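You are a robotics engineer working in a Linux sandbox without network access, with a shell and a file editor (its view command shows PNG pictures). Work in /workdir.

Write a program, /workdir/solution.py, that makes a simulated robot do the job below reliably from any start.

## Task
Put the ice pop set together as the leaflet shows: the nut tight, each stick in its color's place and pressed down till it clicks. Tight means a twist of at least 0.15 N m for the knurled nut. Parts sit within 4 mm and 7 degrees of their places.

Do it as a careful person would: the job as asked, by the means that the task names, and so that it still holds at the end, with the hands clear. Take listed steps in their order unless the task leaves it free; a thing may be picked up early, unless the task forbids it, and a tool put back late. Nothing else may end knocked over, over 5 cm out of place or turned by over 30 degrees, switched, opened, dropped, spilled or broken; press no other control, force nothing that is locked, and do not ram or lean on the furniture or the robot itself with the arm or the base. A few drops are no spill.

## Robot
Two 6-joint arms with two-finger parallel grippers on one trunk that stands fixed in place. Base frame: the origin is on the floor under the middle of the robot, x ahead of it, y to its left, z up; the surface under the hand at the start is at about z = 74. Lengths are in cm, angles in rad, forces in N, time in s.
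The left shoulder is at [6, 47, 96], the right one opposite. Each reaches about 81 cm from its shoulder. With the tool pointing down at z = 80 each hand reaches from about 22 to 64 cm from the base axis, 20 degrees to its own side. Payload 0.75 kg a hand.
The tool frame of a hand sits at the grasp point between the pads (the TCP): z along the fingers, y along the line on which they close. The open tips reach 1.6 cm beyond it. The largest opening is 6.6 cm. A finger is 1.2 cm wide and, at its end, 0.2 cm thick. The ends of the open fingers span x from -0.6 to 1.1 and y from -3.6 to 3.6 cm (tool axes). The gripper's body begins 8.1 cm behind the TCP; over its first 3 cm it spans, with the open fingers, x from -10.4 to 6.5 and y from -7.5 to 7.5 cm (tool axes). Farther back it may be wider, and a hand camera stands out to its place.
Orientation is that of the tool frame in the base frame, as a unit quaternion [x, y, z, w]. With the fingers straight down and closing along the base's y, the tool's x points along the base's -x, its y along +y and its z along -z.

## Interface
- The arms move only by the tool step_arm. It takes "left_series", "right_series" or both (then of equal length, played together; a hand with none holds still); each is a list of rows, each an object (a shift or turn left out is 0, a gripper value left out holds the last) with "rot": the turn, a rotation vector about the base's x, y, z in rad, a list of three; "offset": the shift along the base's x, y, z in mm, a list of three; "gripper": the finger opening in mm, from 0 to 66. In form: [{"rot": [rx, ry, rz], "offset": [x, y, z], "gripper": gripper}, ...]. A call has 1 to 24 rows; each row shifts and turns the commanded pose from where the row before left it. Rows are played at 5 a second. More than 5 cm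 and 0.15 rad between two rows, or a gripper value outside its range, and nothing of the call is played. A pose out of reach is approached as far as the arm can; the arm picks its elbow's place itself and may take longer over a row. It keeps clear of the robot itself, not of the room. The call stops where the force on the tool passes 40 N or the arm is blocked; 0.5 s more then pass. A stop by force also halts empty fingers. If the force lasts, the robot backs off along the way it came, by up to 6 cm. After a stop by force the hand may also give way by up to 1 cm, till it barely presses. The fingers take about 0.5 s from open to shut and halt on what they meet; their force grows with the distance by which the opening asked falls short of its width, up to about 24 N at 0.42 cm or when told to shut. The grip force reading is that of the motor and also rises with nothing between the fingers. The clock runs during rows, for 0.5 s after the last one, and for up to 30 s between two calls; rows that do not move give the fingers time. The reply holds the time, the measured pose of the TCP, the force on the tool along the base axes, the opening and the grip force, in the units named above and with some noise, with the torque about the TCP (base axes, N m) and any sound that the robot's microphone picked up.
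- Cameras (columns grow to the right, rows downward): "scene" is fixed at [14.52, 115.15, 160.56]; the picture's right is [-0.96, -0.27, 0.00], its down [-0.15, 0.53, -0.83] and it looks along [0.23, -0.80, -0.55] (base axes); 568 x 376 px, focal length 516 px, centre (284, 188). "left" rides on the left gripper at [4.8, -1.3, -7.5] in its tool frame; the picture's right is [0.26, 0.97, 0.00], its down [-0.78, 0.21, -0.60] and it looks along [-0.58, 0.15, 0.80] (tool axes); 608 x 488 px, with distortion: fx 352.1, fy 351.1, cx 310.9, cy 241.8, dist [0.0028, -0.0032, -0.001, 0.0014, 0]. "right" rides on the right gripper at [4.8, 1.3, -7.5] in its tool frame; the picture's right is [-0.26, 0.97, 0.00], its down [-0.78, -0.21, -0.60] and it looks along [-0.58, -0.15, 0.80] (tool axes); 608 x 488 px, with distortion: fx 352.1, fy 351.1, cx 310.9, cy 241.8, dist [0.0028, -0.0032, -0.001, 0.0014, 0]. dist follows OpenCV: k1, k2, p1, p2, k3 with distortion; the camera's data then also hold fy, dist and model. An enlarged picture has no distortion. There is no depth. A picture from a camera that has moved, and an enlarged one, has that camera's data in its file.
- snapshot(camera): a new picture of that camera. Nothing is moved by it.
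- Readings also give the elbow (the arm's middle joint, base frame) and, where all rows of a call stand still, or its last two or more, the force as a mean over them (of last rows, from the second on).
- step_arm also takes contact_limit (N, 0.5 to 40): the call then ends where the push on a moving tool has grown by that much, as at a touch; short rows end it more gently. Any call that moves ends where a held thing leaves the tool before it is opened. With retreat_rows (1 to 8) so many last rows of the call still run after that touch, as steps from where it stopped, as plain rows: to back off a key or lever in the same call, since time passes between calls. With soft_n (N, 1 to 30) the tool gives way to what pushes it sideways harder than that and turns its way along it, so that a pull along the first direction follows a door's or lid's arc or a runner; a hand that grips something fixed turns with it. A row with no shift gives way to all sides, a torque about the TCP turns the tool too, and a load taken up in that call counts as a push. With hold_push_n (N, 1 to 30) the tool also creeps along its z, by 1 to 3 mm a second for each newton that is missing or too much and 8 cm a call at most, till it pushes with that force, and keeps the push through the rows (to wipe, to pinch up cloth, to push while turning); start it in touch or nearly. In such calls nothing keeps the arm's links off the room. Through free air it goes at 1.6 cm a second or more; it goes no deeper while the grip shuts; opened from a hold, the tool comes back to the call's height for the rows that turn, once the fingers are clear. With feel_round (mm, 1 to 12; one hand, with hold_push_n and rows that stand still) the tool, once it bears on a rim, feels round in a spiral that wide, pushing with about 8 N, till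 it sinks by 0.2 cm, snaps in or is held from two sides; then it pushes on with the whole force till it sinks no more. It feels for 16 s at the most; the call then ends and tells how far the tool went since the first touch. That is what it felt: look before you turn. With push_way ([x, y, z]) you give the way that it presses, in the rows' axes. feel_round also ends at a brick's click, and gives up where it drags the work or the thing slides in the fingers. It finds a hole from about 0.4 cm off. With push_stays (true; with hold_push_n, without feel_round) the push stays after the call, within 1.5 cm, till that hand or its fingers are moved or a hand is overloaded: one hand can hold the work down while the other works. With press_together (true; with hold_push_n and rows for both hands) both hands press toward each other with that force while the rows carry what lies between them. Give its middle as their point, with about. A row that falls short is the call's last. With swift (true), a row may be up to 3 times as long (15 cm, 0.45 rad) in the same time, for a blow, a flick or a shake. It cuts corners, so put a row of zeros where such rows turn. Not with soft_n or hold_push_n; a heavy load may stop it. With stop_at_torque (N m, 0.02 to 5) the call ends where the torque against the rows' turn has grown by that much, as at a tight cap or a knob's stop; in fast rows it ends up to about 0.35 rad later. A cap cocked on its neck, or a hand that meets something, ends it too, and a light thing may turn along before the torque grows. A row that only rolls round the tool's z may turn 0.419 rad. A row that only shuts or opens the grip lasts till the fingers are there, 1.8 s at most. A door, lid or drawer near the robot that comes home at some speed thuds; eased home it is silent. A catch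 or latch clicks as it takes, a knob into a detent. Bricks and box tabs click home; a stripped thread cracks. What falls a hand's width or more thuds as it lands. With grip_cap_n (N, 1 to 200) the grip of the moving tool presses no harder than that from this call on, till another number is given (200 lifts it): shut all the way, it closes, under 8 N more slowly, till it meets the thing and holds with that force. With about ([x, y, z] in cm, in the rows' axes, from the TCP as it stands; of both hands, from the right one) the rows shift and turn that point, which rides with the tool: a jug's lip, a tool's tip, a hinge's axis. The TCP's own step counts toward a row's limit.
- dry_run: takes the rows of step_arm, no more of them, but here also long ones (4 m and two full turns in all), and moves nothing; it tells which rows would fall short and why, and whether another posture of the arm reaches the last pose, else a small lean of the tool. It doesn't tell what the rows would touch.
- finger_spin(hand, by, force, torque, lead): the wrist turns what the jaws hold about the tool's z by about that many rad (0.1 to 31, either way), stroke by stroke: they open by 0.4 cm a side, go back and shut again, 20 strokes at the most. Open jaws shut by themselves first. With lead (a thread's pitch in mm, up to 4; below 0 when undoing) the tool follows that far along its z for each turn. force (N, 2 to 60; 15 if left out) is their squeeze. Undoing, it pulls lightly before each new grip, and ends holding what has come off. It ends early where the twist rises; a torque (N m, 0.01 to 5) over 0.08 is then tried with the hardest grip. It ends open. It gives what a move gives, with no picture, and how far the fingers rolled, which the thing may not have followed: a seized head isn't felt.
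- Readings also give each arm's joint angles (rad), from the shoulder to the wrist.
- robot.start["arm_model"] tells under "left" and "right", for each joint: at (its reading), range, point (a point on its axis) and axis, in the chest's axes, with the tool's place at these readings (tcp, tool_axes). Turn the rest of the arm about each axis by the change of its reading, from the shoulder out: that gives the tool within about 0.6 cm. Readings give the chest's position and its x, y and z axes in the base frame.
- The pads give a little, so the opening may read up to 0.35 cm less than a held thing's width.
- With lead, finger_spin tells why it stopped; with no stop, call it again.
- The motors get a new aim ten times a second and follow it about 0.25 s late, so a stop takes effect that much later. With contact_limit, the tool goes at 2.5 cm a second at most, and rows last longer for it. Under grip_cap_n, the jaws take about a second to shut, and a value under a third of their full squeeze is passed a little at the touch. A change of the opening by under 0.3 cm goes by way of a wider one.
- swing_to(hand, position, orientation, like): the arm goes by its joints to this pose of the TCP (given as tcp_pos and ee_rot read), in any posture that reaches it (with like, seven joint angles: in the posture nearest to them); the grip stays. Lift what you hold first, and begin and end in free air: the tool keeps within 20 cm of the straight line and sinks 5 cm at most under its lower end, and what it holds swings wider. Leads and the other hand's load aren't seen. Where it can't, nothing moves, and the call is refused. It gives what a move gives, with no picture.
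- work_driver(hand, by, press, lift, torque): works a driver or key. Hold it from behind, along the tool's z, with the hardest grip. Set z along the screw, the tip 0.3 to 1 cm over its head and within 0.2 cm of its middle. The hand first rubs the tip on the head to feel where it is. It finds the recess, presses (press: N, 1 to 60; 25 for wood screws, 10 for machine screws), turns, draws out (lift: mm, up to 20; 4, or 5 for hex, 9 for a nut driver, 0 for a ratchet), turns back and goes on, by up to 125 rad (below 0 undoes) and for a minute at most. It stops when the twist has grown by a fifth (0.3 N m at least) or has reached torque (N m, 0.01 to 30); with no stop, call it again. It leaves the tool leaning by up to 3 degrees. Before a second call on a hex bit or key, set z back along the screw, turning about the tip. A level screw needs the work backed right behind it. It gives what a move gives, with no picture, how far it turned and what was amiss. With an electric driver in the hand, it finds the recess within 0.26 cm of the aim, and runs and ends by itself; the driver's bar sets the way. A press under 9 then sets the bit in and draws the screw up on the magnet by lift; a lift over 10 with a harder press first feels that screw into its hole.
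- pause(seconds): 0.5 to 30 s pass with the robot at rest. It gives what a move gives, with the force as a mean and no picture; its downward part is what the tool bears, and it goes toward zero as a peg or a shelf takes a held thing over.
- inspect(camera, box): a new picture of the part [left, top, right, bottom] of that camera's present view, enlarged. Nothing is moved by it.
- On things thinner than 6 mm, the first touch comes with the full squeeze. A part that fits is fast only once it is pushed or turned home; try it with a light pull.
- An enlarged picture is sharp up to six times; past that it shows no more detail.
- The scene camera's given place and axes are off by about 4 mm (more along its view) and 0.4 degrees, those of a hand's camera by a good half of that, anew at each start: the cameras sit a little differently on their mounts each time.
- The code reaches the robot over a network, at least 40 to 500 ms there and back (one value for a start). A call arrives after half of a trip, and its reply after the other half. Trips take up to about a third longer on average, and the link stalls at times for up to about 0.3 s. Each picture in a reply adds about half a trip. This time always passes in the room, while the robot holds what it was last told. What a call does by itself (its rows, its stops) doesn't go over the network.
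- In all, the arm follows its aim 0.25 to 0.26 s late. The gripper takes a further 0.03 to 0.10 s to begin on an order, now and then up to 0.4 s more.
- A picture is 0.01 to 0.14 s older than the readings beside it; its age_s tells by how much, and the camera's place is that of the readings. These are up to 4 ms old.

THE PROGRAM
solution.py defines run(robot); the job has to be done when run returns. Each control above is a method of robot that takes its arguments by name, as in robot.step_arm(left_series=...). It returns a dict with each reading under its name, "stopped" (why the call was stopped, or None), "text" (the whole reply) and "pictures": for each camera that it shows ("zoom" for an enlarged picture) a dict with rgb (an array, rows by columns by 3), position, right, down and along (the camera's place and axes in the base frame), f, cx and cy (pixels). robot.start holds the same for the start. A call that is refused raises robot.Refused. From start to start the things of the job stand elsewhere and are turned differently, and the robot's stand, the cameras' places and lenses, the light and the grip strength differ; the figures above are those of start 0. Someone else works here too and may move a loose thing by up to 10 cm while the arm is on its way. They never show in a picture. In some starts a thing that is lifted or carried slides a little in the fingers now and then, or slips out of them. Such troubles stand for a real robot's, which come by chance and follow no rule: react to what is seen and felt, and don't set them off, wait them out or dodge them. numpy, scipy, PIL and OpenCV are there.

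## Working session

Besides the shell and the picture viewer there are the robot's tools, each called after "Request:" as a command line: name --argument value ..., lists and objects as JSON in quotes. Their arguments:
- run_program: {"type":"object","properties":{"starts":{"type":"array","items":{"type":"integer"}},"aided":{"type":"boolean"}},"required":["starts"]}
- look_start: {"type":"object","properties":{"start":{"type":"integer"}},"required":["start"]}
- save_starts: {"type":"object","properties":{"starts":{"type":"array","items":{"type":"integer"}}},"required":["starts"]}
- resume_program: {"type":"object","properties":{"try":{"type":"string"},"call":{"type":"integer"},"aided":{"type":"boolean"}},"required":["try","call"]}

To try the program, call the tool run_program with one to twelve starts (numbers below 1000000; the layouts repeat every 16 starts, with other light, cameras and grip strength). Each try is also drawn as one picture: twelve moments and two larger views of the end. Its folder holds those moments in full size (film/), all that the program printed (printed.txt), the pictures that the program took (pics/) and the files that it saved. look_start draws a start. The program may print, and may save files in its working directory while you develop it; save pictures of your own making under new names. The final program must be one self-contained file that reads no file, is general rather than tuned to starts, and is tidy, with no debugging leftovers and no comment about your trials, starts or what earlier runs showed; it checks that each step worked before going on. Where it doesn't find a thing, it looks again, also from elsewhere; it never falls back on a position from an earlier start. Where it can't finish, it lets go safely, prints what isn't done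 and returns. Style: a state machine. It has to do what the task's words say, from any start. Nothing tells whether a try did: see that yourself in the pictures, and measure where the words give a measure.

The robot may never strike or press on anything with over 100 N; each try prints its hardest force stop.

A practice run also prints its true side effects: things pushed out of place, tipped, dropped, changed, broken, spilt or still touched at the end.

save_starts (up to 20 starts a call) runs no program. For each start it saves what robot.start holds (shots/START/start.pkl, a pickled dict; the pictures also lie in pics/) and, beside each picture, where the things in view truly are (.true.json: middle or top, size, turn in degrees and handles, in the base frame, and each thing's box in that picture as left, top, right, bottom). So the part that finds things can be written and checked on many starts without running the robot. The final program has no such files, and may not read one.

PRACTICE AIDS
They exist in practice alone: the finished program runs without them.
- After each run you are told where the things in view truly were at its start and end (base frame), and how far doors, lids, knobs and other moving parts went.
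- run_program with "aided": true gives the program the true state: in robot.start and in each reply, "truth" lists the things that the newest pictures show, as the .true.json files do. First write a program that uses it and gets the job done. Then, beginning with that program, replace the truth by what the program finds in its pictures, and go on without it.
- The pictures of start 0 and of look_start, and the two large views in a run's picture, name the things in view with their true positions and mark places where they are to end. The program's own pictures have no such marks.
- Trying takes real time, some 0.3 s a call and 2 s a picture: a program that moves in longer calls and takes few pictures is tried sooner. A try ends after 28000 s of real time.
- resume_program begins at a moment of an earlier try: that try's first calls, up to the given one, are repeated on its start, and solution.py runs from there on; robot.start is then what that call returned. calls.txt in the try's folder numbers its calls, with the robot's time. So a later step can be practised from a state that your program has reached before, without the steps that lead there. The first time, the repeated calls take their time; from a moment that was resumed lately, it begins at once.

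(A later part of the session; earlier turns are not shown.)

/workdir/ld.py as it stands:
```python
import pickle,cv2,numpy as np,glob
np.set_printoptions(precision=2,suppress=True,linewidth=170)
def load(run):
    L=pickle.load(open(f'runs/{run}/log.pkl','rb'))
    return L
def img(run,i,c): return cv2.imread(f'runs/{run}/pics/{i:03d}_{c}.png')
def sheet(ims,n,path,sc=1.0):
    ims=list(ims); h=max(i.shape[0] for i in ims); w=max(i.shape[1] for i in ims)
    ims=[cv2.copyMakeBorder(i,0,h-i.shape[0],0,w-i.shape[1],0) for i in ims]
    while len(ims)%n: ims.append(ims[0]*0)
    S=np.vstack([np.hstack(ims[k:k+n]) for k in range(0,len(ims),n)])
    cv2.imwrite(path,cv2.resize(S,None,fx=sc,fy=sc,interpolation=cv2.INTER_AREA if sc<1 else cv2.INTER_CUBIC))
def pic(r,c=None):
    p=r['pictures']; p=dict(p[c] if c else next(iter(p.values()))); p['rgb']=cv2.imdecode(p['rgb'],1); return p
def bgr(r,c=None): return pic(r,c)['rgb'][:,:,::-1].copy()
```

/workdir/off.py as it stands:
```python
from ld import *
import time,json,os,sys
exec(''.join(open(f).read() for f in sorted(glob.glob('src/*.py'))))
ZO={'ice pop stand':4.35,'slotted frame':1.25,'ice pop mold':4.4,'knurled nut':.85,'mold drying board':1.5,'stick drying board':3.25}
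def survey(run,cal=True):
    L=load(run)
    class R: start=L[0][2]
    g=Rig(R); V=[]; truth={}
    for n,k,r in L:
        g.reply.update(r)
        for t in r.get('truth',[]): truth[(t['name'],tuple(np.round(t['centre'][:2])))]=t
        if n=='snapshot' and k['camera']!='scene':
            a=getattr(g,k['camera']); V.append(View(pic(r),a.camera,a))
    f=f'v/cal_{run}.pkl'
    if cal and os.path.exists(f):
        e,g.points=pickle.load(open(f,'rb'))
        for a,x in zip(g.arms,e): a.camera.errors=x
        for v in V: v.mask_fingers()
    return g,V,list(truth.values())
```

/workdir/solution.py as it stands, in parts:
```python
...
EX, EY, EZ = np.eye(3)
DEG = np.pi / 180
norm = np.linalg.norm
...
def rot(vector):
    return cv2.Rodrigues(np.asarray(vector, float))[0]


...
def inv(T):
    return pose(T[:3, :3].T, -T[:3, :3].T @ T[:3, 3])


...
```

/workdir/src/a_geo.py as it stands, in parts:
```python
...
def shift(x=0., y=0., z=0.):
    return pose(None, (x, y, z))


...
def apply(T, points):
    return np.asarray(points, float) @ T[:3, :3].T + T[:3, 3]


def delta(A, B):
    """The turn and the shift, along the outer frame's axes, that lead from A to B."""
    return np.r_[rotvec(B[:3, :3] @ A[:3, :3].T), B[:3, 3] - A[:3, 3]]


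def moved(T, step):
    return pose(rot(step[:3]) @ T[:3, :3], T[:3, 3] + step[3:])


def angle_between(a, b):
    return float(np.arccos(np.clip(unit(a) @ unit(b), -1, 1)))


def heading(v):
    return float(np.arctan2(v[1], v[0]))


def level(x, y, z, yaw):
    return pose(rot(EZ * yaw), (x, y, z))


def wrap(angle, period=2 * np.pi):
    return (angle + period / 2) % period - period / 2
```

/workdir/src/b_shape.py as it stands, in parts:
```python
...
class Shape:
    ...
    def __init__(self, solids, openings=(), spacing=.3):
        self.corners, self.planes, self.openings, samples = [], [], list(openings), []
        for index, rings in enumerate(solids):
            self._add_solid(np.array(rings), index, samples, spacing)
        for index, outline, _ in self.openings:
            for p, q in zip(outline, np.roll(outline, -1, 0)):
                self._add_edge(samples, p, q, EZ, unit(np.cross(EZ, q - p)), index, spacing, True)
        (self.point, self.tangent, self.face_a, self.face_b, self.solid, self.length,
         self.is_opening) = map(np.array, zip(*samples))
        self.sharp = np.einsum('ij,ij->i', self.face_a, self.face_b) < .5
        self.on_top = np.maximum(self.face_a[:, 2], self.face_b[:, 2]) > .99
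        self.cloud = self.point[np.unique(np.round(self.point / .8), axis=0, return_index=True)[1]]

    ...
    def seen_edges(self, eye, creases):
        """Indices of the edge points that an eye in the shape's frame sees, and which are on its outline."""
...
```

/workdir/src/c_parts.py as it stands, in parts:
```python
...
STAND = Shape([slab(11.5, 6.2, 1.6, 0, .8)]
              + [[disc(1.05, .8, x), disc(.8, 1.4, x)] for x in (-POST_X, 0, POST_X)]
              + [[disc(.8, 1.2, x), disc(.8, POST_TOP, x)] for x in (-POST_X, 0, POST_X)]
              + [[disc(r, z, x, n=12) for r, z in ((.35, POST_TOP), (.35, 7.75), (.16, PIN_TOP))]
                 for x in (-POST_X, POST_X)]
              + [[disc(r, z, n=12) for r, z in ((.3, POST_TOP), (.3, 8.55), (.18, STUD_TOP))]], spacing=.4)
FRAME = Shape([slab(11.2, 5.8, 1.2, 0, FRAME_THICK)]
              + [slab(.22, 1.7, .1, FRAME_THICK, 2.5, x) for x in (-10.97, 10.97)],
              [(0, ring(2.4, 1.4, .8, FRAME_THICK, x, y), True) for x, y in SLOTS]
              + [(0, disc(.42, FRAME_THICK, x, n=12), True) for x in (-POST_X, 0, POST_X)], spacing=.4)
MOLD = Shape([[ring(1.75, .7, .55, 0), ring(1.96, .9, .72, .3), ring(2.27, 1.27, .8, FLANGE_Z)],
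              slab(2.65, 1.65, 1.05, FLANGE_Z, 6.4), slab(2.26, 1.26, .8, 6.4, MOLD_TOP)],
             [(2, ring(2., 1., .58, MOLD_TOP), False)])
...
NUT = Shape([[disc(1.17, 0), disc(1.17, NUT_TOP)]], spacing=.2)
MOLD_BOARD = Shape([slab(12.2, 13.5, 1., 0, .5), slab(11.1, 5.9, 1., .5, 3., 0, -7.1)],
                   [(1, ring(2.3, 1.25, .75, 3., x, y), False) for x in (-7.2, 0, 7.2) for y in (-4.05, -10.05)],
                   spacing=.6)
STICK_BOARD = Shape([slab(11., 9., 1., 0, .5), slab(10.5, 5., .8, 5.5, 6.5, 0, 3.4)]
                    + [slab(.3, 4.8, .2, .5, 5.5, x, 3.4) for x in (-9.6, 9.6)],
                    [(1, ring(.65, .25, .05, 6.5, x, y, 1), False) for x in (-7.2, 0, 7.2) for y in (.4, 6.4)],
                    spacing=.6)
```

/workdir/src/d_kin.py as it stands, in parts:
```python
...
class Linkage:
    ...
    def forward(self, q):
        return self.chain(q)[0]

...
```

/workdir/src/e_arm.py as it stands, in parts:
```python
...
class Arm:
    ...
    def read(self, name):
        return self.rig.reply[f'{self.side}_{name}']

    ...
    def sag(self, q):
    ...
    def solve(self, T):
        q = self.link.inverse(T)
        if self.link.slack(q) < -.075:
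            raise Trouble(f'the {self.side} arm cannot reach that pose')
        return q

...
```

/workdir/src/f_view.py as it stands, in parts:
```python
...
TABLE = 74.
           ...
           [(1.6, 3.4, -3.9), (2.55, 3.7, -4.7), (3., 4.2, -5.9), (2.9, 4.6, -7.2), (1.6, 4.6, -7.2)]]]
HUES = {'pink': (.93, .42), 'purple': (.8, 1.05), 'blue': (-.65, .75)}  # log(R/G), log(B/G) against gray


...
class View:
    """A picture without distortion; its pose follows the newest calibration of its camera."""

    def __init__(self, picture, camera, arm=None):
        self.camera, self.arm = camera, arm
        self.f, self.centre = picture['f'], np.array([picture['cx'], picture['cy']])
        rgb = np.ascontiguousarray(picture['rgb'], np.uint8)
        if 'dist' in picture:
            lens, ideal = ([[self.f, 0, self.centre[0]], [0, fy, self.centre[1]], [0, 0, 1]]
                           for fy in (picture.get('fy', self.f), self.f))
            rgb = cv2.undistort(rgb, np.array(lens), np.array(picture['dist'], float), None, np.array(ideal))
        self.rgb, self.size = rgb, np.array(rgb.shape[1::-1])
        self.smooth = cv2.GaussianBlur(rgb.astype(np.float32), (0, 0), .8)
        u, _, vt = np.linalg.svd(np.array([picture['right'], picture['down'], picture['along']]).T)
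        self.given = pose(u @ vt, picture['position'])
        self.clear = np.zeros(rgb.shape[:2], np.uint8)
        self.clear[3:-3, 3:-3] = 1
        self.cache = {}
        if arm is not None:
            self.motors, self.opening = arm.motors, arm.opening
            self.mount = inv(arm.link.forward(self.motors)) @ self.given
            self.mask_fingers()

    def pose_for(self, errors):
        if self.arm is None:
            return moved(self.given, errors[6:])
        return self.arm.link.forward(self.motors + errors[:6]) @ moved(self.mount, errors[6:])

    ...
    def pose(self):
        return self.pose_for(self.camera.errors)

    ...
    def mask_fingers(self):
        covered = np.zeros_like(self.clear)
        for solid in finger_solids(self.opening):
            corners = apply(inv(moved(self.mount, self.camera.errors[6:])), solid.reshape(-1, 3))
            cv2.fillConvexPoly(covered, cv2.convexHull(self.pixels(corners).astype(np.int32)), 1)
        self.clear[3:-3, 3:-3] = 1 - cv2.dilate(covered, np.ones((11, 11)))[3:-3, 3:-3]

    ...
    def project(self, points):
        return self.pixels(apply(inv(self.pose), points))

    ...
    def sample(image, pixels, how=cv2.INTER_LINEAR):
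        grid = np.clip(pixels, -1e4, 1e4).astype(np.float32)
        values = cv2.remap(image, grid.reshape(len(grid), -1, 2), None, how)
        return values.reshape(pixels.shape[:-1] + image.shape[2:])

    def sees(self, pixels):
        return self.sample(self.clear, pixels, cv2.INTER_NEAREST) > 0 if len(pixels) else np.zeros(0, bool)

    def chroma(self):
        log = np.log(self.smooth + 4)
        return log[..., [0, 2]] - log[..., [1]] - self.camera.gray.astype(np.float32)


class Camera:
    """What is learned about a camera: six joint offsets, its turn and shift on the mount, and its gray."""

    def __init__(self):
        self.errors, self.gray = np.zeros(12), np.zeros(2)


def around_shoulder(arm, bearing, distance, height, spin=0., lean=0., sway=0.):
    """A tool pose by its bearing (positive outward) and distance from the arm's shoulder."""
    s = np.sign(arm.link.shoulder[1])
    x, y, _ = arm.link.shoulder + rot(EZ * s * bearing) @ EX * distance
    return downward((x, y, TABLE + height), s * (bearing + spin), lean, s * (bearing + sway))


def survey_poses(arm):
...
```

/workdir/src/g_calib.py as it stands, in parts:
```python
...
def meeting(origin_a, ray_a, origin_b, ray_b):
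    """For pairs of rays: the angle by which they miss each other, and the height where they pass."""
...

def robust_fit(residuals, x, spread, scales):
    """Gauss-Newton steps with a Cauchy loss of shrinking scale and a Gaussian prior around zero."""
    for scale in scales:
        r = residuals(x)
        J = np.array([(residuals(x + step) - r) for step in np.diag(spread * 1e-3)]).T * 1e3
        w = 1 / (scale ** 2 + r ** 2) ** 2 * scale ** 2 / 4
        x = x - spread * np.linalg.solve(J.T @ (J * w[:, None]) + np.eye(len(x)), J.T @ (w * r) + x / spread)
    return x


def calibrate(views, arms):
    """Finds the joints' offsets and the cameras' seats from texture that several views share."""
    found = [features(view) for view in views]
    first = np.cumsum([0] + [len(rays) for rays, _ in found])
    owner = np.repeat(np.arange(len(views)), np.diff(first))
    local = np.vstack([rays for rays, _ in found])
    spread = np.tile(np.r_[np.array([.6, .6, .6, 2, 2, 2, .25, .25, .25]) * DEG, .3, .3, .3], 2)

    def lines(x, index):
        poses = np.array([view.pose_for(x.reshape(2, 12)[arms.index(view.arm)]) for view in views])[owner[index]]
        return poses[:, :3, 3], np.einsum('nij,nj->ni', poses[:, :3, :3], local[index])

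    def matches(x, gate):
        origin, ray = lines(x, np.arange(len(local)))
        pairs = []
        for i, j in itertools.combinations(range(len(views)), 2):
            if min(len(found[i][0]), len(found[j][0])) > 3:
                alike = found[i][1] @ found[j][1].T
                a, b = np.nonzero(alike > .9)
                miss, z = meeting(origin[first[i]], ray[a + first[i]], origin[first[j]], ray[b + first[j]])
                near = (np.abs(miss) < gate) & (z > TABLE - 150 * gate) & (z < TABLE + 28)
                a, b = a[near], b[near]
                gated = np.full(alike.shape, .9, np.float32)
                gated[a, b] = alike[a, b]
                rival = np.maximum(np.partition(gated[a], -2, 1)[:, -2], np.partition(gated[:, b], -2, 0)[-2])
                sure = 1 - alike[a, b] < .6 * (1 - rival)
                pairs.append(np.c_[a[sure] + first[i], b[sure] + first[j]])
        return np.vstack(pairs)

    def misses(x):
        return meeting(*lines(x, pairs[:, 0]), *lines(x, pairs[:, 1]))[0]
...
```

View /workdir/v/a.png

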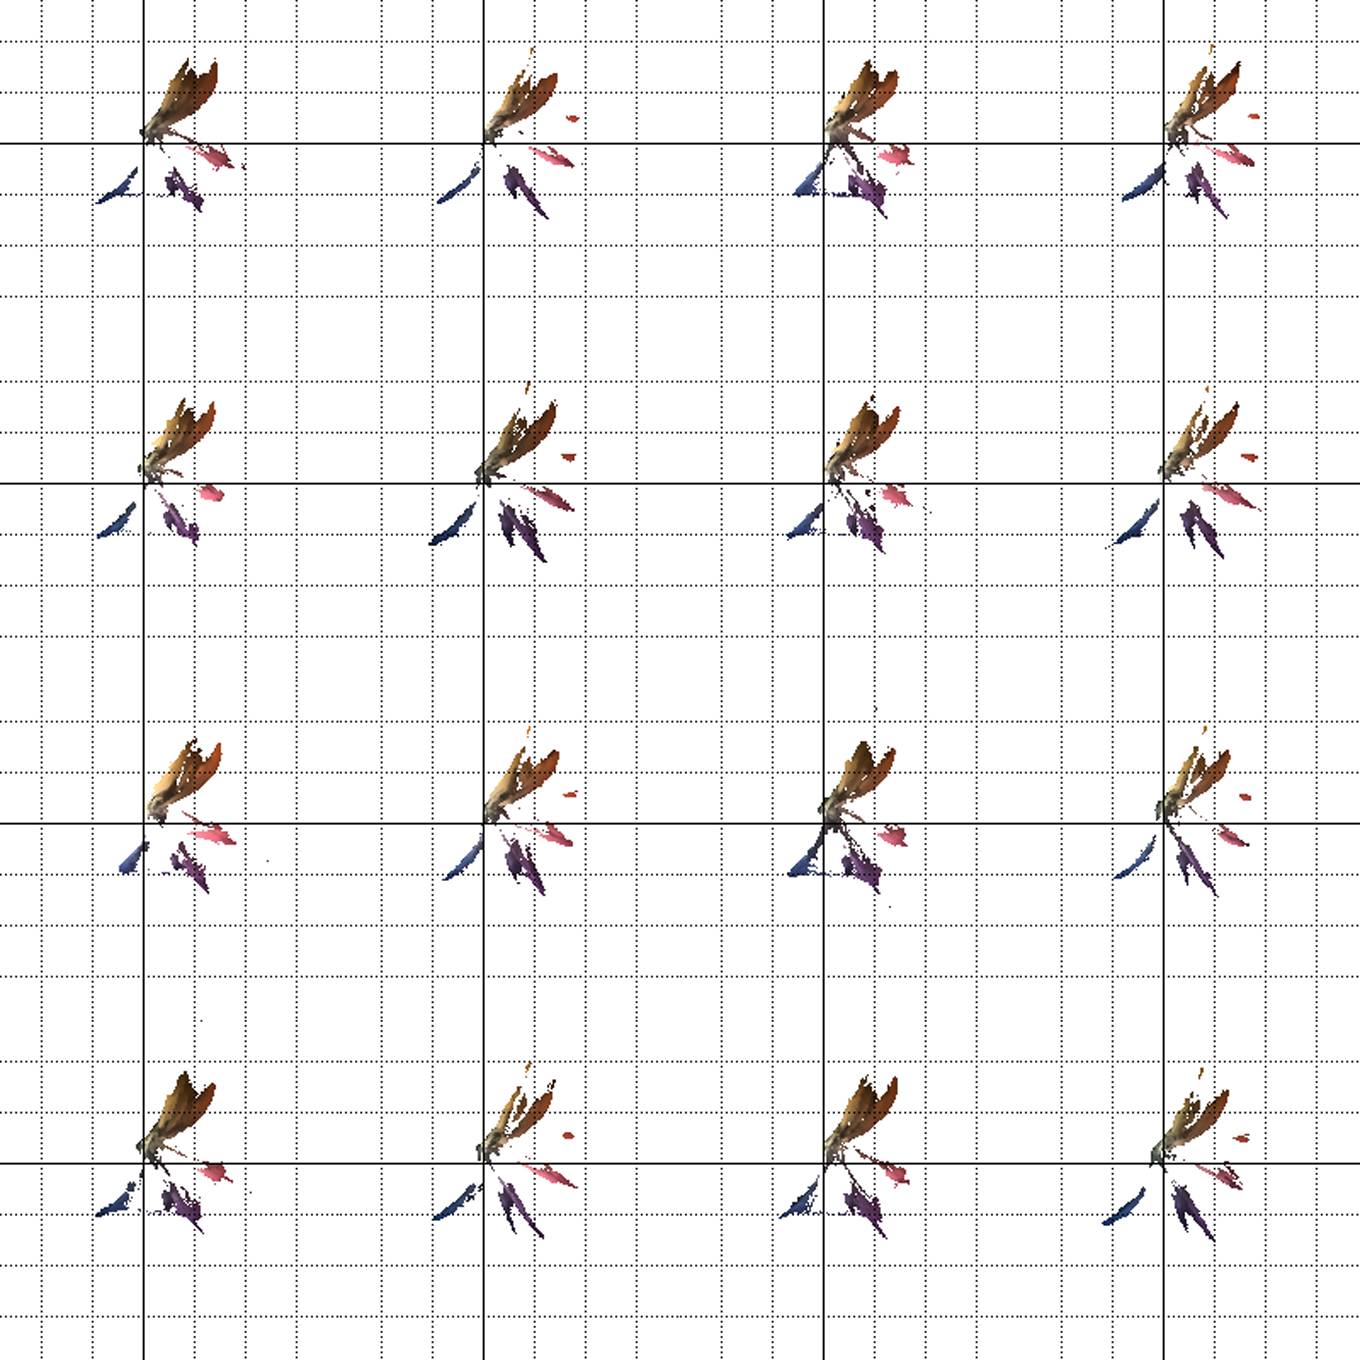

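```bash
cd /workdir; python - <<'E'
s=open('src/f_view.py').read()
s=s.replace("""HUES = {'pink': (.93, .42), 'purple': (.8, 1.05), 'blue': (-.65, .75)}  # log(R/G), log(B/G) against gray
""","""# Ranges of the angle around gray in the plane of log(R/G) and log(B/G), in degrees.
HUES = {'pink': (4, 38), 'purple': (39, 80), 'blue': (100, 165), 'wood': (-85, -50)}
""")
s=s.replace("""        return log[..., [0, 2]] - log[..., [1]] - self.camera.gray.astype(np.float32)
""","""        return log[..., [0, 2]] - log[..., [1]] - self.camera.gray.astype(np.float32)

    def tint(self, colour):
        \"\"\"How much each pixel is of this colour, from 0 to 255.\"\"\"
        if colour not in self.cache:
            chroma = self.chroma()
            vivid, hue = norm(chroma, axis=2), np.arctan2(chroma[..., 1], chroma[..., 0]) / DEG
            if colour == 'black':
                light = self.smooth.max(2)
                around = cv2.blur(light * self.clear, (121, 121)) / (cv2.blur(self.clear * 1., (121, 121)) + 1e-3)
                share = np.clip((.7 - light / (around + 1)) / .35, 0, 1) * np.clip((.55 - vivid) / .2, 0, 1)
            else:
                low, high = HUES[colour]
                share = np.clip((vivid - .15) / .3, 0, 1) * np.clip(np.minimum(hue - low, high - hue) / 8 + .5, 0, 1)
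            self.cache[colour] = (share * 255).astype(np.uint8)
        return self.cache[colour]
""")
s=s.replace("self.errors, self.gray = np.zeros(12), np.zeros(2)","self.errors, self.gray = np.zeros(12), np.array([.05, -.13])")
open('src/f_view.py','w').write(s)
E
mv src/g_calib.py src/h_calib.py
cat > src/g_fit.py <<'E'
# ---------------------------------------------------------------- fitting shapes to pictures

class Thing:
    """A shape at a pose in the base frame."""

    def __init__(self, name, shape, T, colour=None):
        self.name, self.shape, self.pose, self.colour = name, shape, T, colour
        self.score = 0.

    def at(self, T):
        return Thing(self.name, self.shape, T, self.colour)

    @property
    def middle(self):
        return apply(self.pose, self.shape.middle)

    def hides(self, eye, points):
        rays = points - eye
        near = norm(np.cross(rays, self.middle - eye), axis=1) < self.shape.radius * norm(rays, axis=1)
        if near.any():
            back = inv(self.pose)
            near[near] = self.shape.hides(apply(back, eye), apply(back, points[near]))
        return near


class Edges:
    """The steps in a picture that lie across a thing's edges, within some reach of where they are expected."""

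    def __init__(self, view, thing, reach, others):
        self.view = view
        shape, C = thing.shape, view.pose
        to_camera = inv(C) @ thing.pose
        index, _ = shape.seen_edges(inv(to_camera)[:3, 3], thing.colour is None)
        local = apply(to_camera, shape.point[index])
        index = index[view.sees(view.pixels(local)) & (local[:, 2] > 1)]
        for other in others:
            index = index[~other.hides(C[:3, 3], apply(thing.pose, shape.point[index]) * .995 + C[:3, 3] * .005)]
        self.points = shape.point[index]
        if len(index) < 6:
            self.points = self.points[:0]
            return
        local = apply(to_camera, self.points)
        pixels = view.pixels(local)
        self.zoom = view.f / local[:, 2]

        def in_picture(directions):
            return (view.pixels(local + directions @ to_camera[:3, :3].T * .001) - pixels) / .001

        along = in_picture(shape.tangent[index])
        stretch = norm(along, axis=1) + 1e-9
        along /= stretch[:, None]
        self.normal = along[:, ::-1] * [1, -1]
        outward = (self.normal * in_picture(shape.face_a[index] + shape.face_b[index])).sum(1)
        self.normal[outward < 0] *= -1
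        self.weight = shape.length[index] * np.minimum(stretch / self.zoom, 1)
        span = int(np.clip(reach * np.median(self.zoom), 4, 70))
        steps = np.arange(-span - 2, span + 3)
        line = pixels[:, None] + steps[:, None] * self.normal[:, None]
        a, b = (view.sample(view.smooth, line + side * along[:, None]) for side in (1, -1))
        slope = norm((a + b)[:, 2:] - (a + b)[:, :-2], axis=2) / 4
        before, here, after = slope[:, :-2], slope[:, 1:-1], slope[:, 2:]
        clean = np.maximum(here - norm(a - b, axis=2)[:, 2:-2] / 2, 0)
        strength = clean ** 1.5 / (clean ** 1.5 + 7 ** 1.5) * ((here > before) & (here >= after) & view.sees(line[:, 2:-2]))
        if thing.colour:
            tint = view.sample(view.tint(thing.colour), line) / 255
            strength *= np.clip((tint[:, :-4] - tint[:, 4:]) / .4, 0, 1)
        offset = steps[2:-2] + np.clip((before - after) / (2 * (before + after - 2 * here) - 1e-6), -.5, .5)
        best = np.argsort(-strength, axis=1)[:, :5]
        self.strength = np.take_along_axis(strength, best, 1)
        self.found = np.take_along_axis(offset, best, 1) + (pixels * self.normal).sum(1, keepdims=True)

    def expected(self, to_camera):
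        return (self.view.pixels(apply(to_camera, self.points)) * self.normal).sum(1)

    def match(self, T, slack):
        """For each edge point: the step nearby, how well it matches and the spread of its place in pixels."""
        spread = np.hypot(slack * self.zoom, 1.)
        expected = self.expected(inv(self.view.pose) @ T)
        off = self.found - expected[:, None]
        likely = self.strength * np.exp(-.5 * (off / spread[:, None]) ** 2)
        return expected + (likely ** 2 * off).sum(1) / ((likely ** 2).sum(1) + 1e-9), likely.max(1), spread

    def equations(self, T, slack, pivot):
        """Normal equations for a turn about the pivot and a shift, along the base's axes."""
        found, likely, spread = self.match(T, slack)
        C = self.view.pose
        local = apply(inv(C) @ T, self.points)
        pull = np.c_[self.normal, -(self.normal * local[:, :2]).sum(1) / local[:, 2]] * self.zoom[:, None] @ C[:3, :3].T
        J = np.c_[np.cross(apply(T, self.points) - pivot, pull), pull]
        w = likely * self.weight / spread ** 2 * min(2., 60 / self.weight.sum())
        return J.T @ (J * w[:, None]), J.T @ (w * (found - self.expected(inv(C) @ T)))


def edges_of(thing, views, reach, others=()):
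    return [e for e in (Edges(view, thing, reach, others) for view in views) if len(e.points)]


def freedom(tilt=20., yaw=20., level=3., height=3.):
    """How far a fit may stray from its first guess: in degrees and cm."""
    return np.array([tilt * DEG, tilt * DEG, yaw * DEG, level, level, height])


FREE, RESTING = freedom(), freedom(tilt=.3, height=.06)


def fit(thing, views, reach, free=FREE, others=(), axes=np.eye(3)):
    """The thing moved to where its edges match the views best, with the share that matches as its score."""
    thing, anchor = thing.at(thing.pose), thing.pose @ pose(None, thing.shape.middle)
    both = np.kron(np.eye(2), axes)
    prior = both @ np.diag(free ** -2.) @ both.T
    while True:
        edges = edges_of(thing, views, reach, others)
        for slack in np.geomspace(reach / 2, reach / 5, 5):
            centred = thing.pose @ pose(None, thing.shape.middle)
            sums = [e.equations(thing.pose, slack, thing.middle) for e in edges]
            step = np.linalg.solve(prior + sum(H for H, _ in sums), prior @ delta(centred, anchor) + sum(b for _, b in sums))
            thing.pose = moved(centred, step) @ pose(None, -thing.shape.middle)
        if reach < .3:
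            break
        reach = max(reach / 2, .25)
    rate(thing, edges)
    return thing


def rate(thing, edges):
    """Notes how much of the thing's edges is in view, in cm, and which share of them the pictures bear out."""
    thing.in_view = sum(e.weight.sum() for e in edges)
    thing.score = sum(e.match(thing.pose, .07)[1] @ e.weight for e in edges) / (thing.in_view + 1.)
    return thing.score


def views_of(point, views, count):
    """The nearest views that have this point in sight."""
    seeing = [v for v in views if v.sees(v.project(point[None]))[0] and (point - v.pose[:3, 3]) @ v.pose[:3, 2] > 1]
    return sorted(seeing, key=lambda v: norm(v.pose[:3, 3] - point))[:count]


E
python - <<'E'
s=open('/workdir/src/b_shape.py').read()
s=s.replace("""        self.cloud = self.point""","""        self.middle = (self.point.min(0) + self.point.max(0)) / 2
        self.radius = norm(self.point - self.middle, axis=1).max()
        self.cloud = self.point""")
open('/workdir/src/b_shape.py','w').write(s)
E
cat > src/i_find.py <<'E'
# ---------------------------------------------------------------- finding things

WORKSPACE = np.array([[20., -66.], [86., 96.]])


class Plan:
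    """The views of a level area laid over each other; edges at a chosen height add up, all others blur."""

    def __init__(self, views, area=WORKSPACE, cell=.2):
        self.views, self.corner, self.cell = views, area[0], cell
        self.size = ((area[1] - area[0]) / cell).astype(int)
        self.fields = {}

    def field(self, z):
        if z not in self.fields:
            total, count = np.zeros((*self.size[::-1], 2), np.float32), np.zeros(self.size[::-1], np.float32)
            for view in self.views:
                back = inv(view.pose)
                lens = np.array([[view.f, 0, view.centre[0]], [0, view.f, view.centre[1]], [0, 0, 1]])
                warp = lens @ np.c_[back[:3, :2] * self.cell, apply(back, [*self.corner, z])]
                blur = self.cell * view.f / max(view.pose[2, 3] - z, 5) * .4
                flat, clear = (cv2.warpPerspective(image, warp, tuple(self.size), flags=cv2.WARP_INVERSE_MAP | how)
                               for image, how in ((cv2.GaussianBlur(view.rgb, (0, 0), blur), cv2.INTER_LINEAR),
                                                  (view.clear, cv2.INTER_NEAREST)))
                foot = ((view.pose[:2, 3] - self.corner) / self.cell).astype(int)
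                clear &= cv2.circle(np.zeros_like(clear), foot.tolist(), int(36 / self.cell), 1, -1)
                gx, gy = (cv2.Sobel(flat, cv2.CV_32F, *order, scale=1 / 8) for order in ((1, 0), (0, 1)))
                xx, yy, xy = (cv2.transform(a * b, np.ones((1, 3))) for a, b in ((gx, gx), (gy, gy), (gx, gy)))
                total += np.dstack([yy - xx, -2 * xy]) * (clear / (xx + yy + 120))[..., None]
                count += clear
            self.fields[z] = cv2.GaussianBlur(total / (count[..., None] + min(1., len(self.views) / 6)), (0, 0), .6)
        return self.fields[z]

    def search(self, thing, height, count, depth=.2, turns=np.pi, apart=2.5):
        """The likeliest places for a thing that rests as given, by its edges at a height above the table."""
        shape, field = thing.shape, self.field(TABLE + height)
        index, _ = shape.seen_edges(apply(inv(thing.pose), thing.middle + [.1, .1, 1000]), True)
        points, tangents = apply(thing.pose, shape.point[index]), shape.tangent[index] @ thing.pose[:3, :3].T
        weight = shape.length[index] * norm(tangents[:, :2], axis=1) * (np.abs(points[:, 2] - TABLE - height) < depth)
        half = int(shape.radius / self.cell) + 2
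        padded = cv2.copyMakeBorder(field, half, half, half, half, cv2.BORDER_CONSTANT)
        best, yaws = np.full(field.shape[:2], -1., np.float32), np.zeros(field.shape[:2])
        for yaw in np.arange(0, turns, .45 / norm((points - thing.middle)[weight > 0, :2], axis=1).max()):
            cells = np.round((points - thing.middle) @ rot(EZ * yaw).T / self.cell).astype(int) + half
            angle = 2 * (np.arctan2(tangents[:, 1], tangents[:, 0]) + yaw)
            template = np.zeros((2 * half + 1, 2 * half + 1, 2), np.float32)
            np.add.at(template, (cells[:, 1], cells[:, 0]), np.c_[np.cos(angle), np.sin(angle)] * weight[:, None])
            score = cv2.matchTemplate(padded, template, cv2.TM_CCORR) / weight.sum()
            yaws[score > best] = yaw
            best = np.maximum(best, score)
        places = []
        for _ in range(count):
            row, column = np.unravel_index(best.argmax(), best.shape)
            x, y = self.corner + np.array([column, row]) * self.cell
            places.append(thing.at(level(x, y, 0, yaws[row, column]) @ shift(*-thing.middle[:2]) @ thing.pose))
            places[-1].score = best[row, column]
            cv2.circle(best, (int(column), int(row)), int(apart / self.cell), -1, -1)
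        return places


E
cat > t4.py <<'E'
from off import *
def err(t,name,truth,per=180):
    c=[x for x in truth if name in x['name']]
    if not c: return 'no truth'
    x=min(c,key=lambda x:norm(t.middle-x['centre'])); d=t.middle-x['centre']
    if norm(d)>1.5: return 'FALSE at %s'%t.middle
    return '%s yaw %.1f tilt %.1f/%s'%(d,wrap(heading(t.pose[:3,0])/DEG-x['yaw'],per),angle_between(t.pose[:3,2],EZ)/DEG,x.get('tilt',0))
if __name__=='__main__':
  for run in sys.argv[1:]:
    g,V,truth=survey(run); P=Plan(V); print(run)
    for name,S,T,h,n,kw in(('pop stand',STAND,shift(z=74),.8,2,{}),('frame',FRAME,shift(z=76),2.5,2,{}),('mold dry',MOLD_BOARD,shift(z=74),3,2,dict(turns=2*np.pi)),('stick dry',STICK_BOARD,shift(z=74),6.5,2,dict(turns=2*np.pi)),('pop mold',MOLD,shift(z=74.2),9.,8,{}),('nut',NUT,shift(z=74),1.7,3,dict(turns=.1))):
        t0=time.process_time()
        for c in P.search(Thing(name,S,T,'black' if S is NUT else None),h,n,**kw):
            f=fit(c,views_of(c.middle,V,8),.8,freedom(tilt=3,height=.5)); print('  ',name,'%.2f %.2f'%(c.score,f.score),err(f,name,truth),'%.1fs'%(time.process_time()-t0))
E
python t4.py 010_start{3,5}
```

```text
010_start3
   pop stand 0.61 0.63 [-0.17  0.03  0.29] yaw 0.5 tilt 0.1/0 2.0s
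   pop stand 0.41 0.34 FALSE at [53.56 28.42 79.35] 2.1s
   frame 0.77 0.85 [-0.18  0.05  0.06] yaw -0.3 tilt 0.0/0 1.9s
   frame 0.43 0.45 FALSE at [53.11 21.67 77.26] 2.1s
   mold dry 0.61 0.45 FALSE at [32.08 27.64 75.43] 5.7s
   mold dry 0.60 0.51 [-0.13 -0.03  0.18] yaw -0.3 tilt 1.6/0 5.8s
   stick dry 0.63 0.66 [-0.02  0.06  0.18] yaw 0.0 tilt 0.2/0 3.8s
   stick dry 0.62 0.46 FALSE at [ 50.4  -26.95  77.37] 3.9s
   pop mold 0.72 0.76 [-0.08  0.04  0.09] yaw 0.4 tilt 0.0/0 0.7s
   pop mold 0.68 0.65 [-0.2  -0.05 -0.03] yaw -0.3 tilt 0.4/0 0.8s
   pop mold 0.66 0.63 [-0.22 -0.06  0.01] yaw 0.2 tilt 0.3/0 0.8s
   pop mold 0.64 0.61 [-0.21 -0.07  0.05] yaw 0.3 tilt 0.5/0 0.9s
   pop mold 0.63 0.61 [-0.18  0.05  0.  ] yaw 0.0 tilt 0.3/0 0.9s
   pop mold 0.31 0.26 FALSE at [ 71.19 -14.99  78.38] 1.0s
   pop mold 0.27 0.25 FALSE at [75.18 66.85 78.37] 1.0s
   pop mold 0.26 0.23 FALSE at [70.35 -6.4  78.46] 1.1s
   nut 0.52 0.55 [-0.04  0.    0.3 ] yaw 44.7 tilt 0.5/0 0.4s
   nut 0.50 0.01 FALSE at [ 52.02 -54.59  74.91] 0.6s
   nut 0.49 0.03 FALSE at [ 34.19 -31.25  74.92] 0.6s
010_start5
   pop stand 0.61 0.76 [0.28 0.32 0.58] yaw -0.4 tilt 0.4/0 2.0s
   pop stand 0.42 0.31 FALSE at [52.32 19.87 79.13] 2.1s
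   frame 0.68 0.87 [0.12 0.28 0.53] yaw 0.2 tilt 0.2/0 1.9s
   frame 0.37 0.49 FALSE at [51.55 12.72 77.75] 2.0s
   mold dry 0.54 0.49 [0.18 0.28 0.55] yaw 0.5 tilt 1.5/0 5.7s
   mold dry 0.53 0.42 FALSE at [30.65 19.15 76.09] 5.8s
   stick dry 0.51 0.45 FALSE at [ 50.82 -36.58  77.63] 3.8s
   stick dry 0.51 0.64 [0.41 0.41 0.4 ] yaw 0.1 tilt 0.1/0 3.9s
   pop mold 0.76 0.65 [0.3  0.21 0.43] yaw 0.8 tilt 0.5/0 0.7s
   pop mold 0.71 0.66 [0.26 0.25 0.34] yaw 0.8 tilt 0.3/0 0.8s
   pop mold 0.70 0.62 [0.17 0.18 0.35] yaw -0.1 tilt 0.8/0 0.9s
   pop mold 0.65 0.63 [0.05 0.14 0.49] yaw 0.8 tilt 0.5/0 0.9s
   pop mold 0.55 0.61 [0.13 0.12 0.38] yaw 0.5 tilt 1.9/0 1.0s
   pop mold 0.50 0.65 [0.07 0.21 0.4 ] yaw 0.4 tilt 0.6/0 1.0s
   pop mold 0.34 0.26 FALSE at [ 70.97 -16.51  78.54] 1.1s
   pop mold 0.29 0.22 FALSE at [ 71.8  -21.08  78.22] 1.1s
   nut 0.47 0.01 FALSE at [48.65  0.35 74.89] 0.4s
   nut 0.46 0.06 FALSE at [ 39.16 -17.47  74.77] 0.6s
   nut 0.46 0.01 FALSE at [48.06 -7.69 74.9 ] 0.6s
```

```bash
cd /workdir; python - <<'E'
s=open('src/h_calib.py').read()
i=s.index('def robust_fit')
s=s[:i]+'''def robust_fit(residuals, x, spread, scales):
    """Gauss-Newton steps with a loss of shrinking scale that ignores outliers, and a Gaussian prior around zero."""
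    for scale in scales:
        r = residuals(x)
        J = np.array([(residuals(x + step) - r) for step in np.diag(spread * 1e-3)]).T * 1e3
        w = scale ** 2 / (scale ** 2 + r ** 2) ** 2
        x = x - spread * np.linalg.solve(J.T @ (J * w[:, None]) + np.eye(len(x)), J.T @ (w * r) + x / spread)
    return x


class Calibration:
    """Finds the joints' offsets and the cameras' seats from what several views share."""
    SPREAD = np.tile(np.r_[np.array([.6, .6, .6, 2, 2, 2, .2, .2, .2]) * DEG, .25, .25, .3], 2)

    def __init__(self, views, arms):
        self.views, self.arms = views, arms
        rays, self.described = zip(*map(features, views))
        self.first = np.cumsum([0] + [len(r) for r in rays])
        self.owner, self.local = np.repeat(np.arange(len(views)), np.diff(self.first)), np.vstack(rays)
        self.x, self.used, self.track = np.zeros(24), None, None

    def adopt(self, x):
        self.x = x[:24]
        for arm, errors in zip(self.arms, self.x.reshape(2, 12)):
            arm.camera.errors = errors

    def lines(self, index):
        poses = np.array([view.pose for view in self.views])[self.owner[index]]
        return poses[:, :3, 3], np.einsum('nij,nj->ni', poses[:, :3, :3], self.local[index])

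    def matches(self, gate):
        origin, ray = self.lines(np.arange(len(self.local)))
        pairs = []
        for i, j in itertools.combinations([k for k, d in enumerate(self.described) if len(d) > 3], 2):
            alike, i, j = self.described[i] @ self.described[j].T, self.first[i], self.first[j]
            a, b = np.nonzero(alike > .9)
            miss, z = meeting(origin[i], ray[a + i], origin[j], ray[b + j])
            near = (np.abs(miss) < gate) & (z > TABLE - 150 * gate) & (z < TABLE + 28)
            a, b = a[near], b[near]
            gated = np.full(alike.shape, .9, np.float32)
            gated[a, b] = alike[a, b]
            rival = np.maximum(np.partition(gated[a], -2, 1)[:, -2], np.partition(gated[:, b], -2, 0)[-2])
            sure = 1 - alike[a, b] < .6 * (1 - rival)
            pairs.append(np.c_[a[sure] + i, b[sure] + j])
        return np.vstack(pairs)

    def crossings(self):
        """Where the rays of each spot cross, and by how much each ray misses that point."""
        origin, ray = self.lines(self.used)
        across, count = np.eye(3) - ray[:, :, None] * ray[:, None], self.track.max() + 1
        A, b = np.tile(np.eye(3) * 1e-9, (count, 1, 1)), np.zeros((count, 3, 1))
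        np.add.at(A, self.track, across)
        np.add.at(b, self.track, across @ origin[:, :, None])
        points = np.linalg.solve(A, b)[..., 0]
        seen = points[self.track] - origin
        return points, seen / norm(seen, axis=1, keepdims=True) - ray

    def by_texture(self):
        def pair_misses(x):
            self.adopt(x)
            return meeting(*self.lines(pairs[:, 0]), *self.lines(pairs[:, 1]))[0]

        def track_misses(x):
            self.adopt(x)
            return self.crossings()[1].ravel()

        pairs = self.matches(.07)
        self.adopt(robust_fit(pair_misses, self.x, self.SPREAD, np.geomspace(.06, .003, 10)))
        pairs = self.matches(.005)
        self.used, ends = np.unique(pairs, return_inverse=True)
        graph = sparse.coo_matrix((np.ones(len(pairs)), ends.reshape(-1, 2).T), (len(self.used),) * 2)
        self.track = sparse.csgraph.connected_components(graph, directed=False)[1]
        self.adopt(robust_fit(track_misses, self.x, self.SPREAD, np.geomspace(.005, .002, 5)))

    def by_shapes(self, things, freedoms):
        """Refines it with things of known shape, each about the pose that it has to rest in."""
        rest, spread = [thing.pose for thing in things], np.r_[self.SPREAD, np.ravel(freedoms)]

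        def misses(x):
            self.adopt(x)
            for thing, T, step in zip(things, rest, x[24:].reshape(-1, 6)):
                thing.pose = moved(T, step)
            return np.concatenate([self.crossings()[1].ravel()] + [
                ((found - e.expected(inv(e.view.pose) @ thing.pose)) / e.view.f)[likely > .3][::3]
                for thing, e, (found, likely, _) in matched])

        x = np.r_[self.x, np.zeros(len(spread) - 24)]
        for reach in (.8, .5, .3, .3):
            matched = [(thing, e, e.match(thing.pose, reach / 2.5)) for thing in things for e in edges_of(
                thing, views_of(thing.middle, self.views, 20), reach, [t for t in things if t is not thing])]
            x = robust_fit(misses, x, spread, [reach / 60, reach / 100])
            misses(x)

    def cloud(self):
        points, errors = self.crossings()
        worst = ndimage.maximum(norm(errors, axis=1), self.track, np.arange(len(points)))
        return points[(np.bincount(self.track) > 2) & (worst < .005)]


'''
open('src/h_calib.py','w').write(s)
s=open('src/f_view.py').read()
a=s.index("    def pose_for"); b=s.index("    @property\n    def tool")
s=s[:a]+'''    @property
    def pose(self):
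        if self.posed is not self.camera.errors:
            self.posed, self.place = self.camera.errors, self.tool @ moved(self.mount, self.camera.errors[6:])
        return self.place

'''+s[b:]
s=s.replace("""    def __init__(self, picture, camera, arm=None):
        self.camera, self.arm = camera, arm
""","""    def __init__(self, picture, arm):
        self.camera, self.arm = arm.camera, arm
        self.posed, self.place = None, None
""")
s=s.replace("""        if arm is not None:
            self.motors, self.opening = arm.motors, arm.opening
            self.mount = inv(arm.link.forward(self.motors)) @ self.given
            self.mask_fingers()
""","""        self.motors, self.opening = arm.motors, arm.opening
        self.mount = inv(arm.link.forward(self.motors)) @ self.given
        self.mask_fingers()
""")
open('src/f_view.py','w').write(s)
E
sed -i 's/View(pic(r),a.camera,a)/View(pic(r),a)/' off.py
cat > t2.py <<'E'
from t4 import *
for run in sys.argv[1:]:
    g,V,truth=survey(run,False); t0=time.process_time()
    M=np.array([delta(V[0].mount,v.mount) for v in V[:19]]); print(run,'mount scatter',M[:,:3].std(0)/DEG,M[:,3:].std(0))
    C=Calibration(V,g.arms); C.by_texture(); P=Plan(V); th=[]; fr=[]
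    for name,S,T,h,n,kw in(('pop stand',STAND,shift(z=74),.8,2,{}),('frame',FRAME,shift(z=76),2.5,2,{}),('stick dry',STICK_BOARD,shift(z=74),6.5,2,dict(turns=2*np.pi)),('pop mold',MOLD,shift(z=74.2),9.,8,{})):
        F=sorted([fit(c,views_of(c.middle,V,8),.8,freedom(tilt=.1,height=.5)) for c in P.search(Thing(name,S,T),h,n,**kw)],key=lambda f:-f.score)
        for f in F[:6 if S is MOLD else 1]:
            if f.score>.45:
                if S is not MOLD: f.pose[2,3]=T[2,3]
                th.append(f); fr.append(freedom(tilt=.03,height=.5 if S is MOLD else .01))
    C.by_shapes(th,fr); P=C.cloud()
    pickle.dump(([a.camera.errors for a in g.arms],P),open(f'v/cal_{run}.pkl','wb'))
    Q=P[abs(P[:,2]-74)<.45]; c=np.linalg.lstsq(np.c_[Q[:,:2]-[50,0],np.ones(len(Q))],Q[:,2],rcond=None)[0]
    print('  %.1fs'%(time.process_time()-t0),len(P),len(Q),c[:2]/DEG,'%.2f'%c[2])
    for a in g.arms: print('   ',a.camera.errors[:9]/DEG,a.camera.errors[9:])
    for f in th[:6]: f=fit(f,views_of(f.middle,V,10),.3,others=[t for t in th if t is not f]); print('  ',f.name,'%.2f'%f.score,err(f,f.name,truth))
E
python t2.py 010_start{1,3,5}
```

```text
010_start1 mount scatter [0.07 0.07 0.07] [0.04 0.03 0.04]
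  25.7s 711 343 [-0.29  0.18] 74.06
    [ 1.2  -0.19  0.1  -2.09  0.36  0.32  0.06  0.1   0.02] [ 0.18 -0.28 -0.4 ]
    [ 1.63 -0.17  0.63 -3.22 -3.18  0.13  0.08  0.05 -0.02] [-0.28  0.06 -0.16]
   pop stand 0.71 [0.35 0.17 0.15] yaw 0.5 tilt 0.3/0
   frame 0.83 [0.11 0.33 0.01] yaw 0.6 tilt 0.3/0
   stick dry 0.66 [ 0.72  0.18 -0.14] yaw 0.5 tilt 0.7/0
   pop mold 0.73 [0.19 0.11 0.06] yaw 0.1 tilt 0.1/0
   pop mold 0.70 [0.16 0.17 0.04] yaw 0.8 tilt 0.3/0
   pop mold 0.69 [0.1  0.16 0.04] yaw 0.7 tilt 0.3/0
010_start3 mount scatter [0.07 0.08 0.04] [0.02 0.03 0.03]
  25.4s 835 402 [ 0.29 -0.05] 74.07
    [ 0.52  0.04  0.02 -1.28  0.68  2.01  0.07  0.04  0.02] [ 0.04 -0.11  0.04]
    [ 0.13 -0.03  0.09 -0.22  0.25 -0.5  -0.23  0.01 -0.02] [-0.32 -0.26  0.28]
   pop stand 0.61 [-0.16  0.07  0.15] yaw 0.5 tilt 0.1/0
   frame 0.83 [-0.2   0.09 -0.02] yaw -0.3 tilt 0.2/0
   stick dry 0.63 [-0.02  0.08  0.06] yaw 0.0 tilt 0.3/0
   pop mold 0.73 [-0.08  0.07 -0.04] yaw 0.4 tilt 0.1/0
   pop mold 0.63 [-0.2  -0.05 -0.09] yaw -0.2 tilt 0.6/0
   pop mold 0.63 [-0.25 -0.06 -0.06] yaw 0.4 tilt 0.4/0
010_start5 mount scatter [0.05 0.06 0.05] [0.03 0.03 0.02]
  27.2s 698 346 [ 0.13 -0.03] 74.08
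    [ 0.61 -0.15 -0.04 -1.04  0.37 -0.26 -0.14 -0.15 -0.  ] [ 0.06 -0.02 -0.26]
    [-1.09 -0.19  0.15  3.85 -1.14  0.26 -0.07 -0.09  0.03] [-0.12 -0.16  0.34]
   pop stand 0.73 [0.29 0.34 0.12] yaw -0.3 tilt 0.3/0
   frame 0.86 [0.13 0.32 0.11] yaw 0.3 tilt 0.3/0
   stick dry 0.59 [ 0.39  0.42 -0.01] yaw 0.2 tilt 0.8/0
   pop mold 0.66 [ 0.3   0.24 -0.04] yaw 0.9 tilt 0.4/0
   pop mold 0.64 [ 0.27  0.25 -0.09] yaw 0.5 tilt 0.0/0
   pop mold 0.63 [0.09 0.24 0.04] yaw 0.6 tilt 0.5/0
```

```bash
cd /workdir; cat > t5.py <<'E'
from t4 import *
import off
run=sys.argv[1]
L=load(run); r=L[8][2]; print({k:v for k,v in pic(r).items() if k!='rgb'},r['left_joint angles'],r['left_ee_rot'],r['chest position'],r['chest axes'])
g,V,truth=survey(run,False); print([a.link.shoulder for a in g.arms],[(a.link.upper,a.link.fore,a.link.hand,a.link.crook) for a in g.arms])
C=Calibration(V,g.arms); C.by_texture()
prev={}
for v in V:
    v.way=np.sign(v.motors-prev.get(v.arm,v.motors)); prev[v.arm]=v.motors; v.sg=v.arm.sag(v.motors)
for a in g.arms:
    W=[v for v in V if v.arm is a]; m=moved(W[0].mount,np.mean([delta(W[0].mount,v.mount) for v in W],0)); print(m)
    for v in W: v.m0=m
def vp(v):
    e=v.camera.errors; S=pose(None,v.arm.link.shoulder)
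    q=v.motors+e[:6]+e[18:24]*v.sg+e[24:30]*v.way+e[30:36]*v.motors+e[36:42]*np.tanh(v.sg*2000)
    return moved(S,e[12:18])@inv(S)@v.arm.link.forward(q)@moved(v.m0 if USEM else v.mount,e[6:12])
View.pose=property(vp)
x0=np.c_[C.x.reshape(2,12),np.zeros((2,30))]
def res(x):
    for a,e in zip(g.arms,x.reshape(2,-1)): a.camera.errors=e
    return C.crossings()[1].ravel()
for nm,sl,s in(('base',slice(0,0),0),('m0',slice(0,0),0),('tilt',slice(12,14),.01),('shift',slice(15,18),.3),('sag',slice(18,24),1),('way',slice(24,30),.01),('scale',slice(30,36),.01),('play',slice(39,41),.01)):
    USEM=nm=='m0'
    sp=np.r_[C.SPREAD[:12],np.full(30,1e-6)]; sp[sl]=s; sp=np.tile(sp,2)
    x=robust_fit(res,x0.ravel(),sp,[.003,.002,.002,.0015,.0015]); r=res(x); P=C.cloud(); Q=P[abs(P[:,2]-74)<.5]; c=np.linalg.lstsq(np.c_[Q[:,:2]-[50,0],np.ones(len(Q))],Q[:,2],rcond=None)[0]
    print(nm,'%.0f'%(r*r/(r*r+.0015**2)).sum(),c[:2]/DEG,'%.2f'%c[2],x.reshape(2,-1)[:,sl].ravel()*(100 if s==.01 else 1))
E
python t5.py 010_start1 & python t5.py 010_start5 | tail -8; wait
```

```text
Traceback (most recent call last):
  File "/workdir/t5.py", line 4, in <module>
    L=load(run); r=L[8][2]; print({k:v for k,v in pic(r).items() if k!='rgb'},r['left_joint angles'],r['left_ee_rot'],r['chest position'],r['chest axes'])
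                                                  ~~~^^^
  File "/workdir/ld.py", line 14, in pic
    p=r['pictures']; p=dict(p[c] if c else next(iter(p.values()))); p['rgb']=cv2.imdecode(p['rgb'],1); return p
                                           ~~~~^^^^^^^^^^^^^^^^^^
StopIteration
Traceback (most recent call last):
  File "/workdir/t5.py", line 4, in <module>
    L=load(run); r=L[8][2]; print({k:v for k,v in pic(r).items() if k!='rgb'},r['left_joint angles'],r['left_ee_rot'],r['chest position'],r['chest axes'])
                                                  ~~~^^^
  File "/workdir/ld.py", line 14, in pic
    p=r['pictures']; p=dict(p[c] if c else next(iter(p.values()))); p['rgb']=cv2.imdecode(p['rgb'],1); return p
                                           ~~~~^^^^^^^^^^^^^^^^^^
StopIteration
```

```bash
cd /workdir; sed -i 's/r=L\[8\]/r=L[9]/' t5.py; export OMP_NUM_THREADS=1; python t5.py 010_start1 & python t5.py 010_start5 | tail -8; wait
```

```text
Traceback (most recent call last):
  File "/workdir/t5.py", line 4, in <module>
    L=load(run); r=L[9][2]; print({k:v for k,v in pic(r).items() if k!='rgb'},r['left_joint angles'],r['left_ee_rot'],r['chest position'],r['chest axes'])
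                                                                              ~^^^^^^^^^^^^^^^^^^^^^
KeyError: 'left_joint angles'
Traceback (most recent call last):
  File "/workdir/t5.py", line 4, in <module>
    L=load(run); r=L[9][2]; print({k:v for k,v in pic(r).items() if k!='rgb'},r['left_joint angles'],r['left_ee_rot'],r['chest position'],r['chest axes'])
                                                                              ~^^^^^^^^^^^^^^^^^^^^^
KeyError: 'left_joint angles'
```

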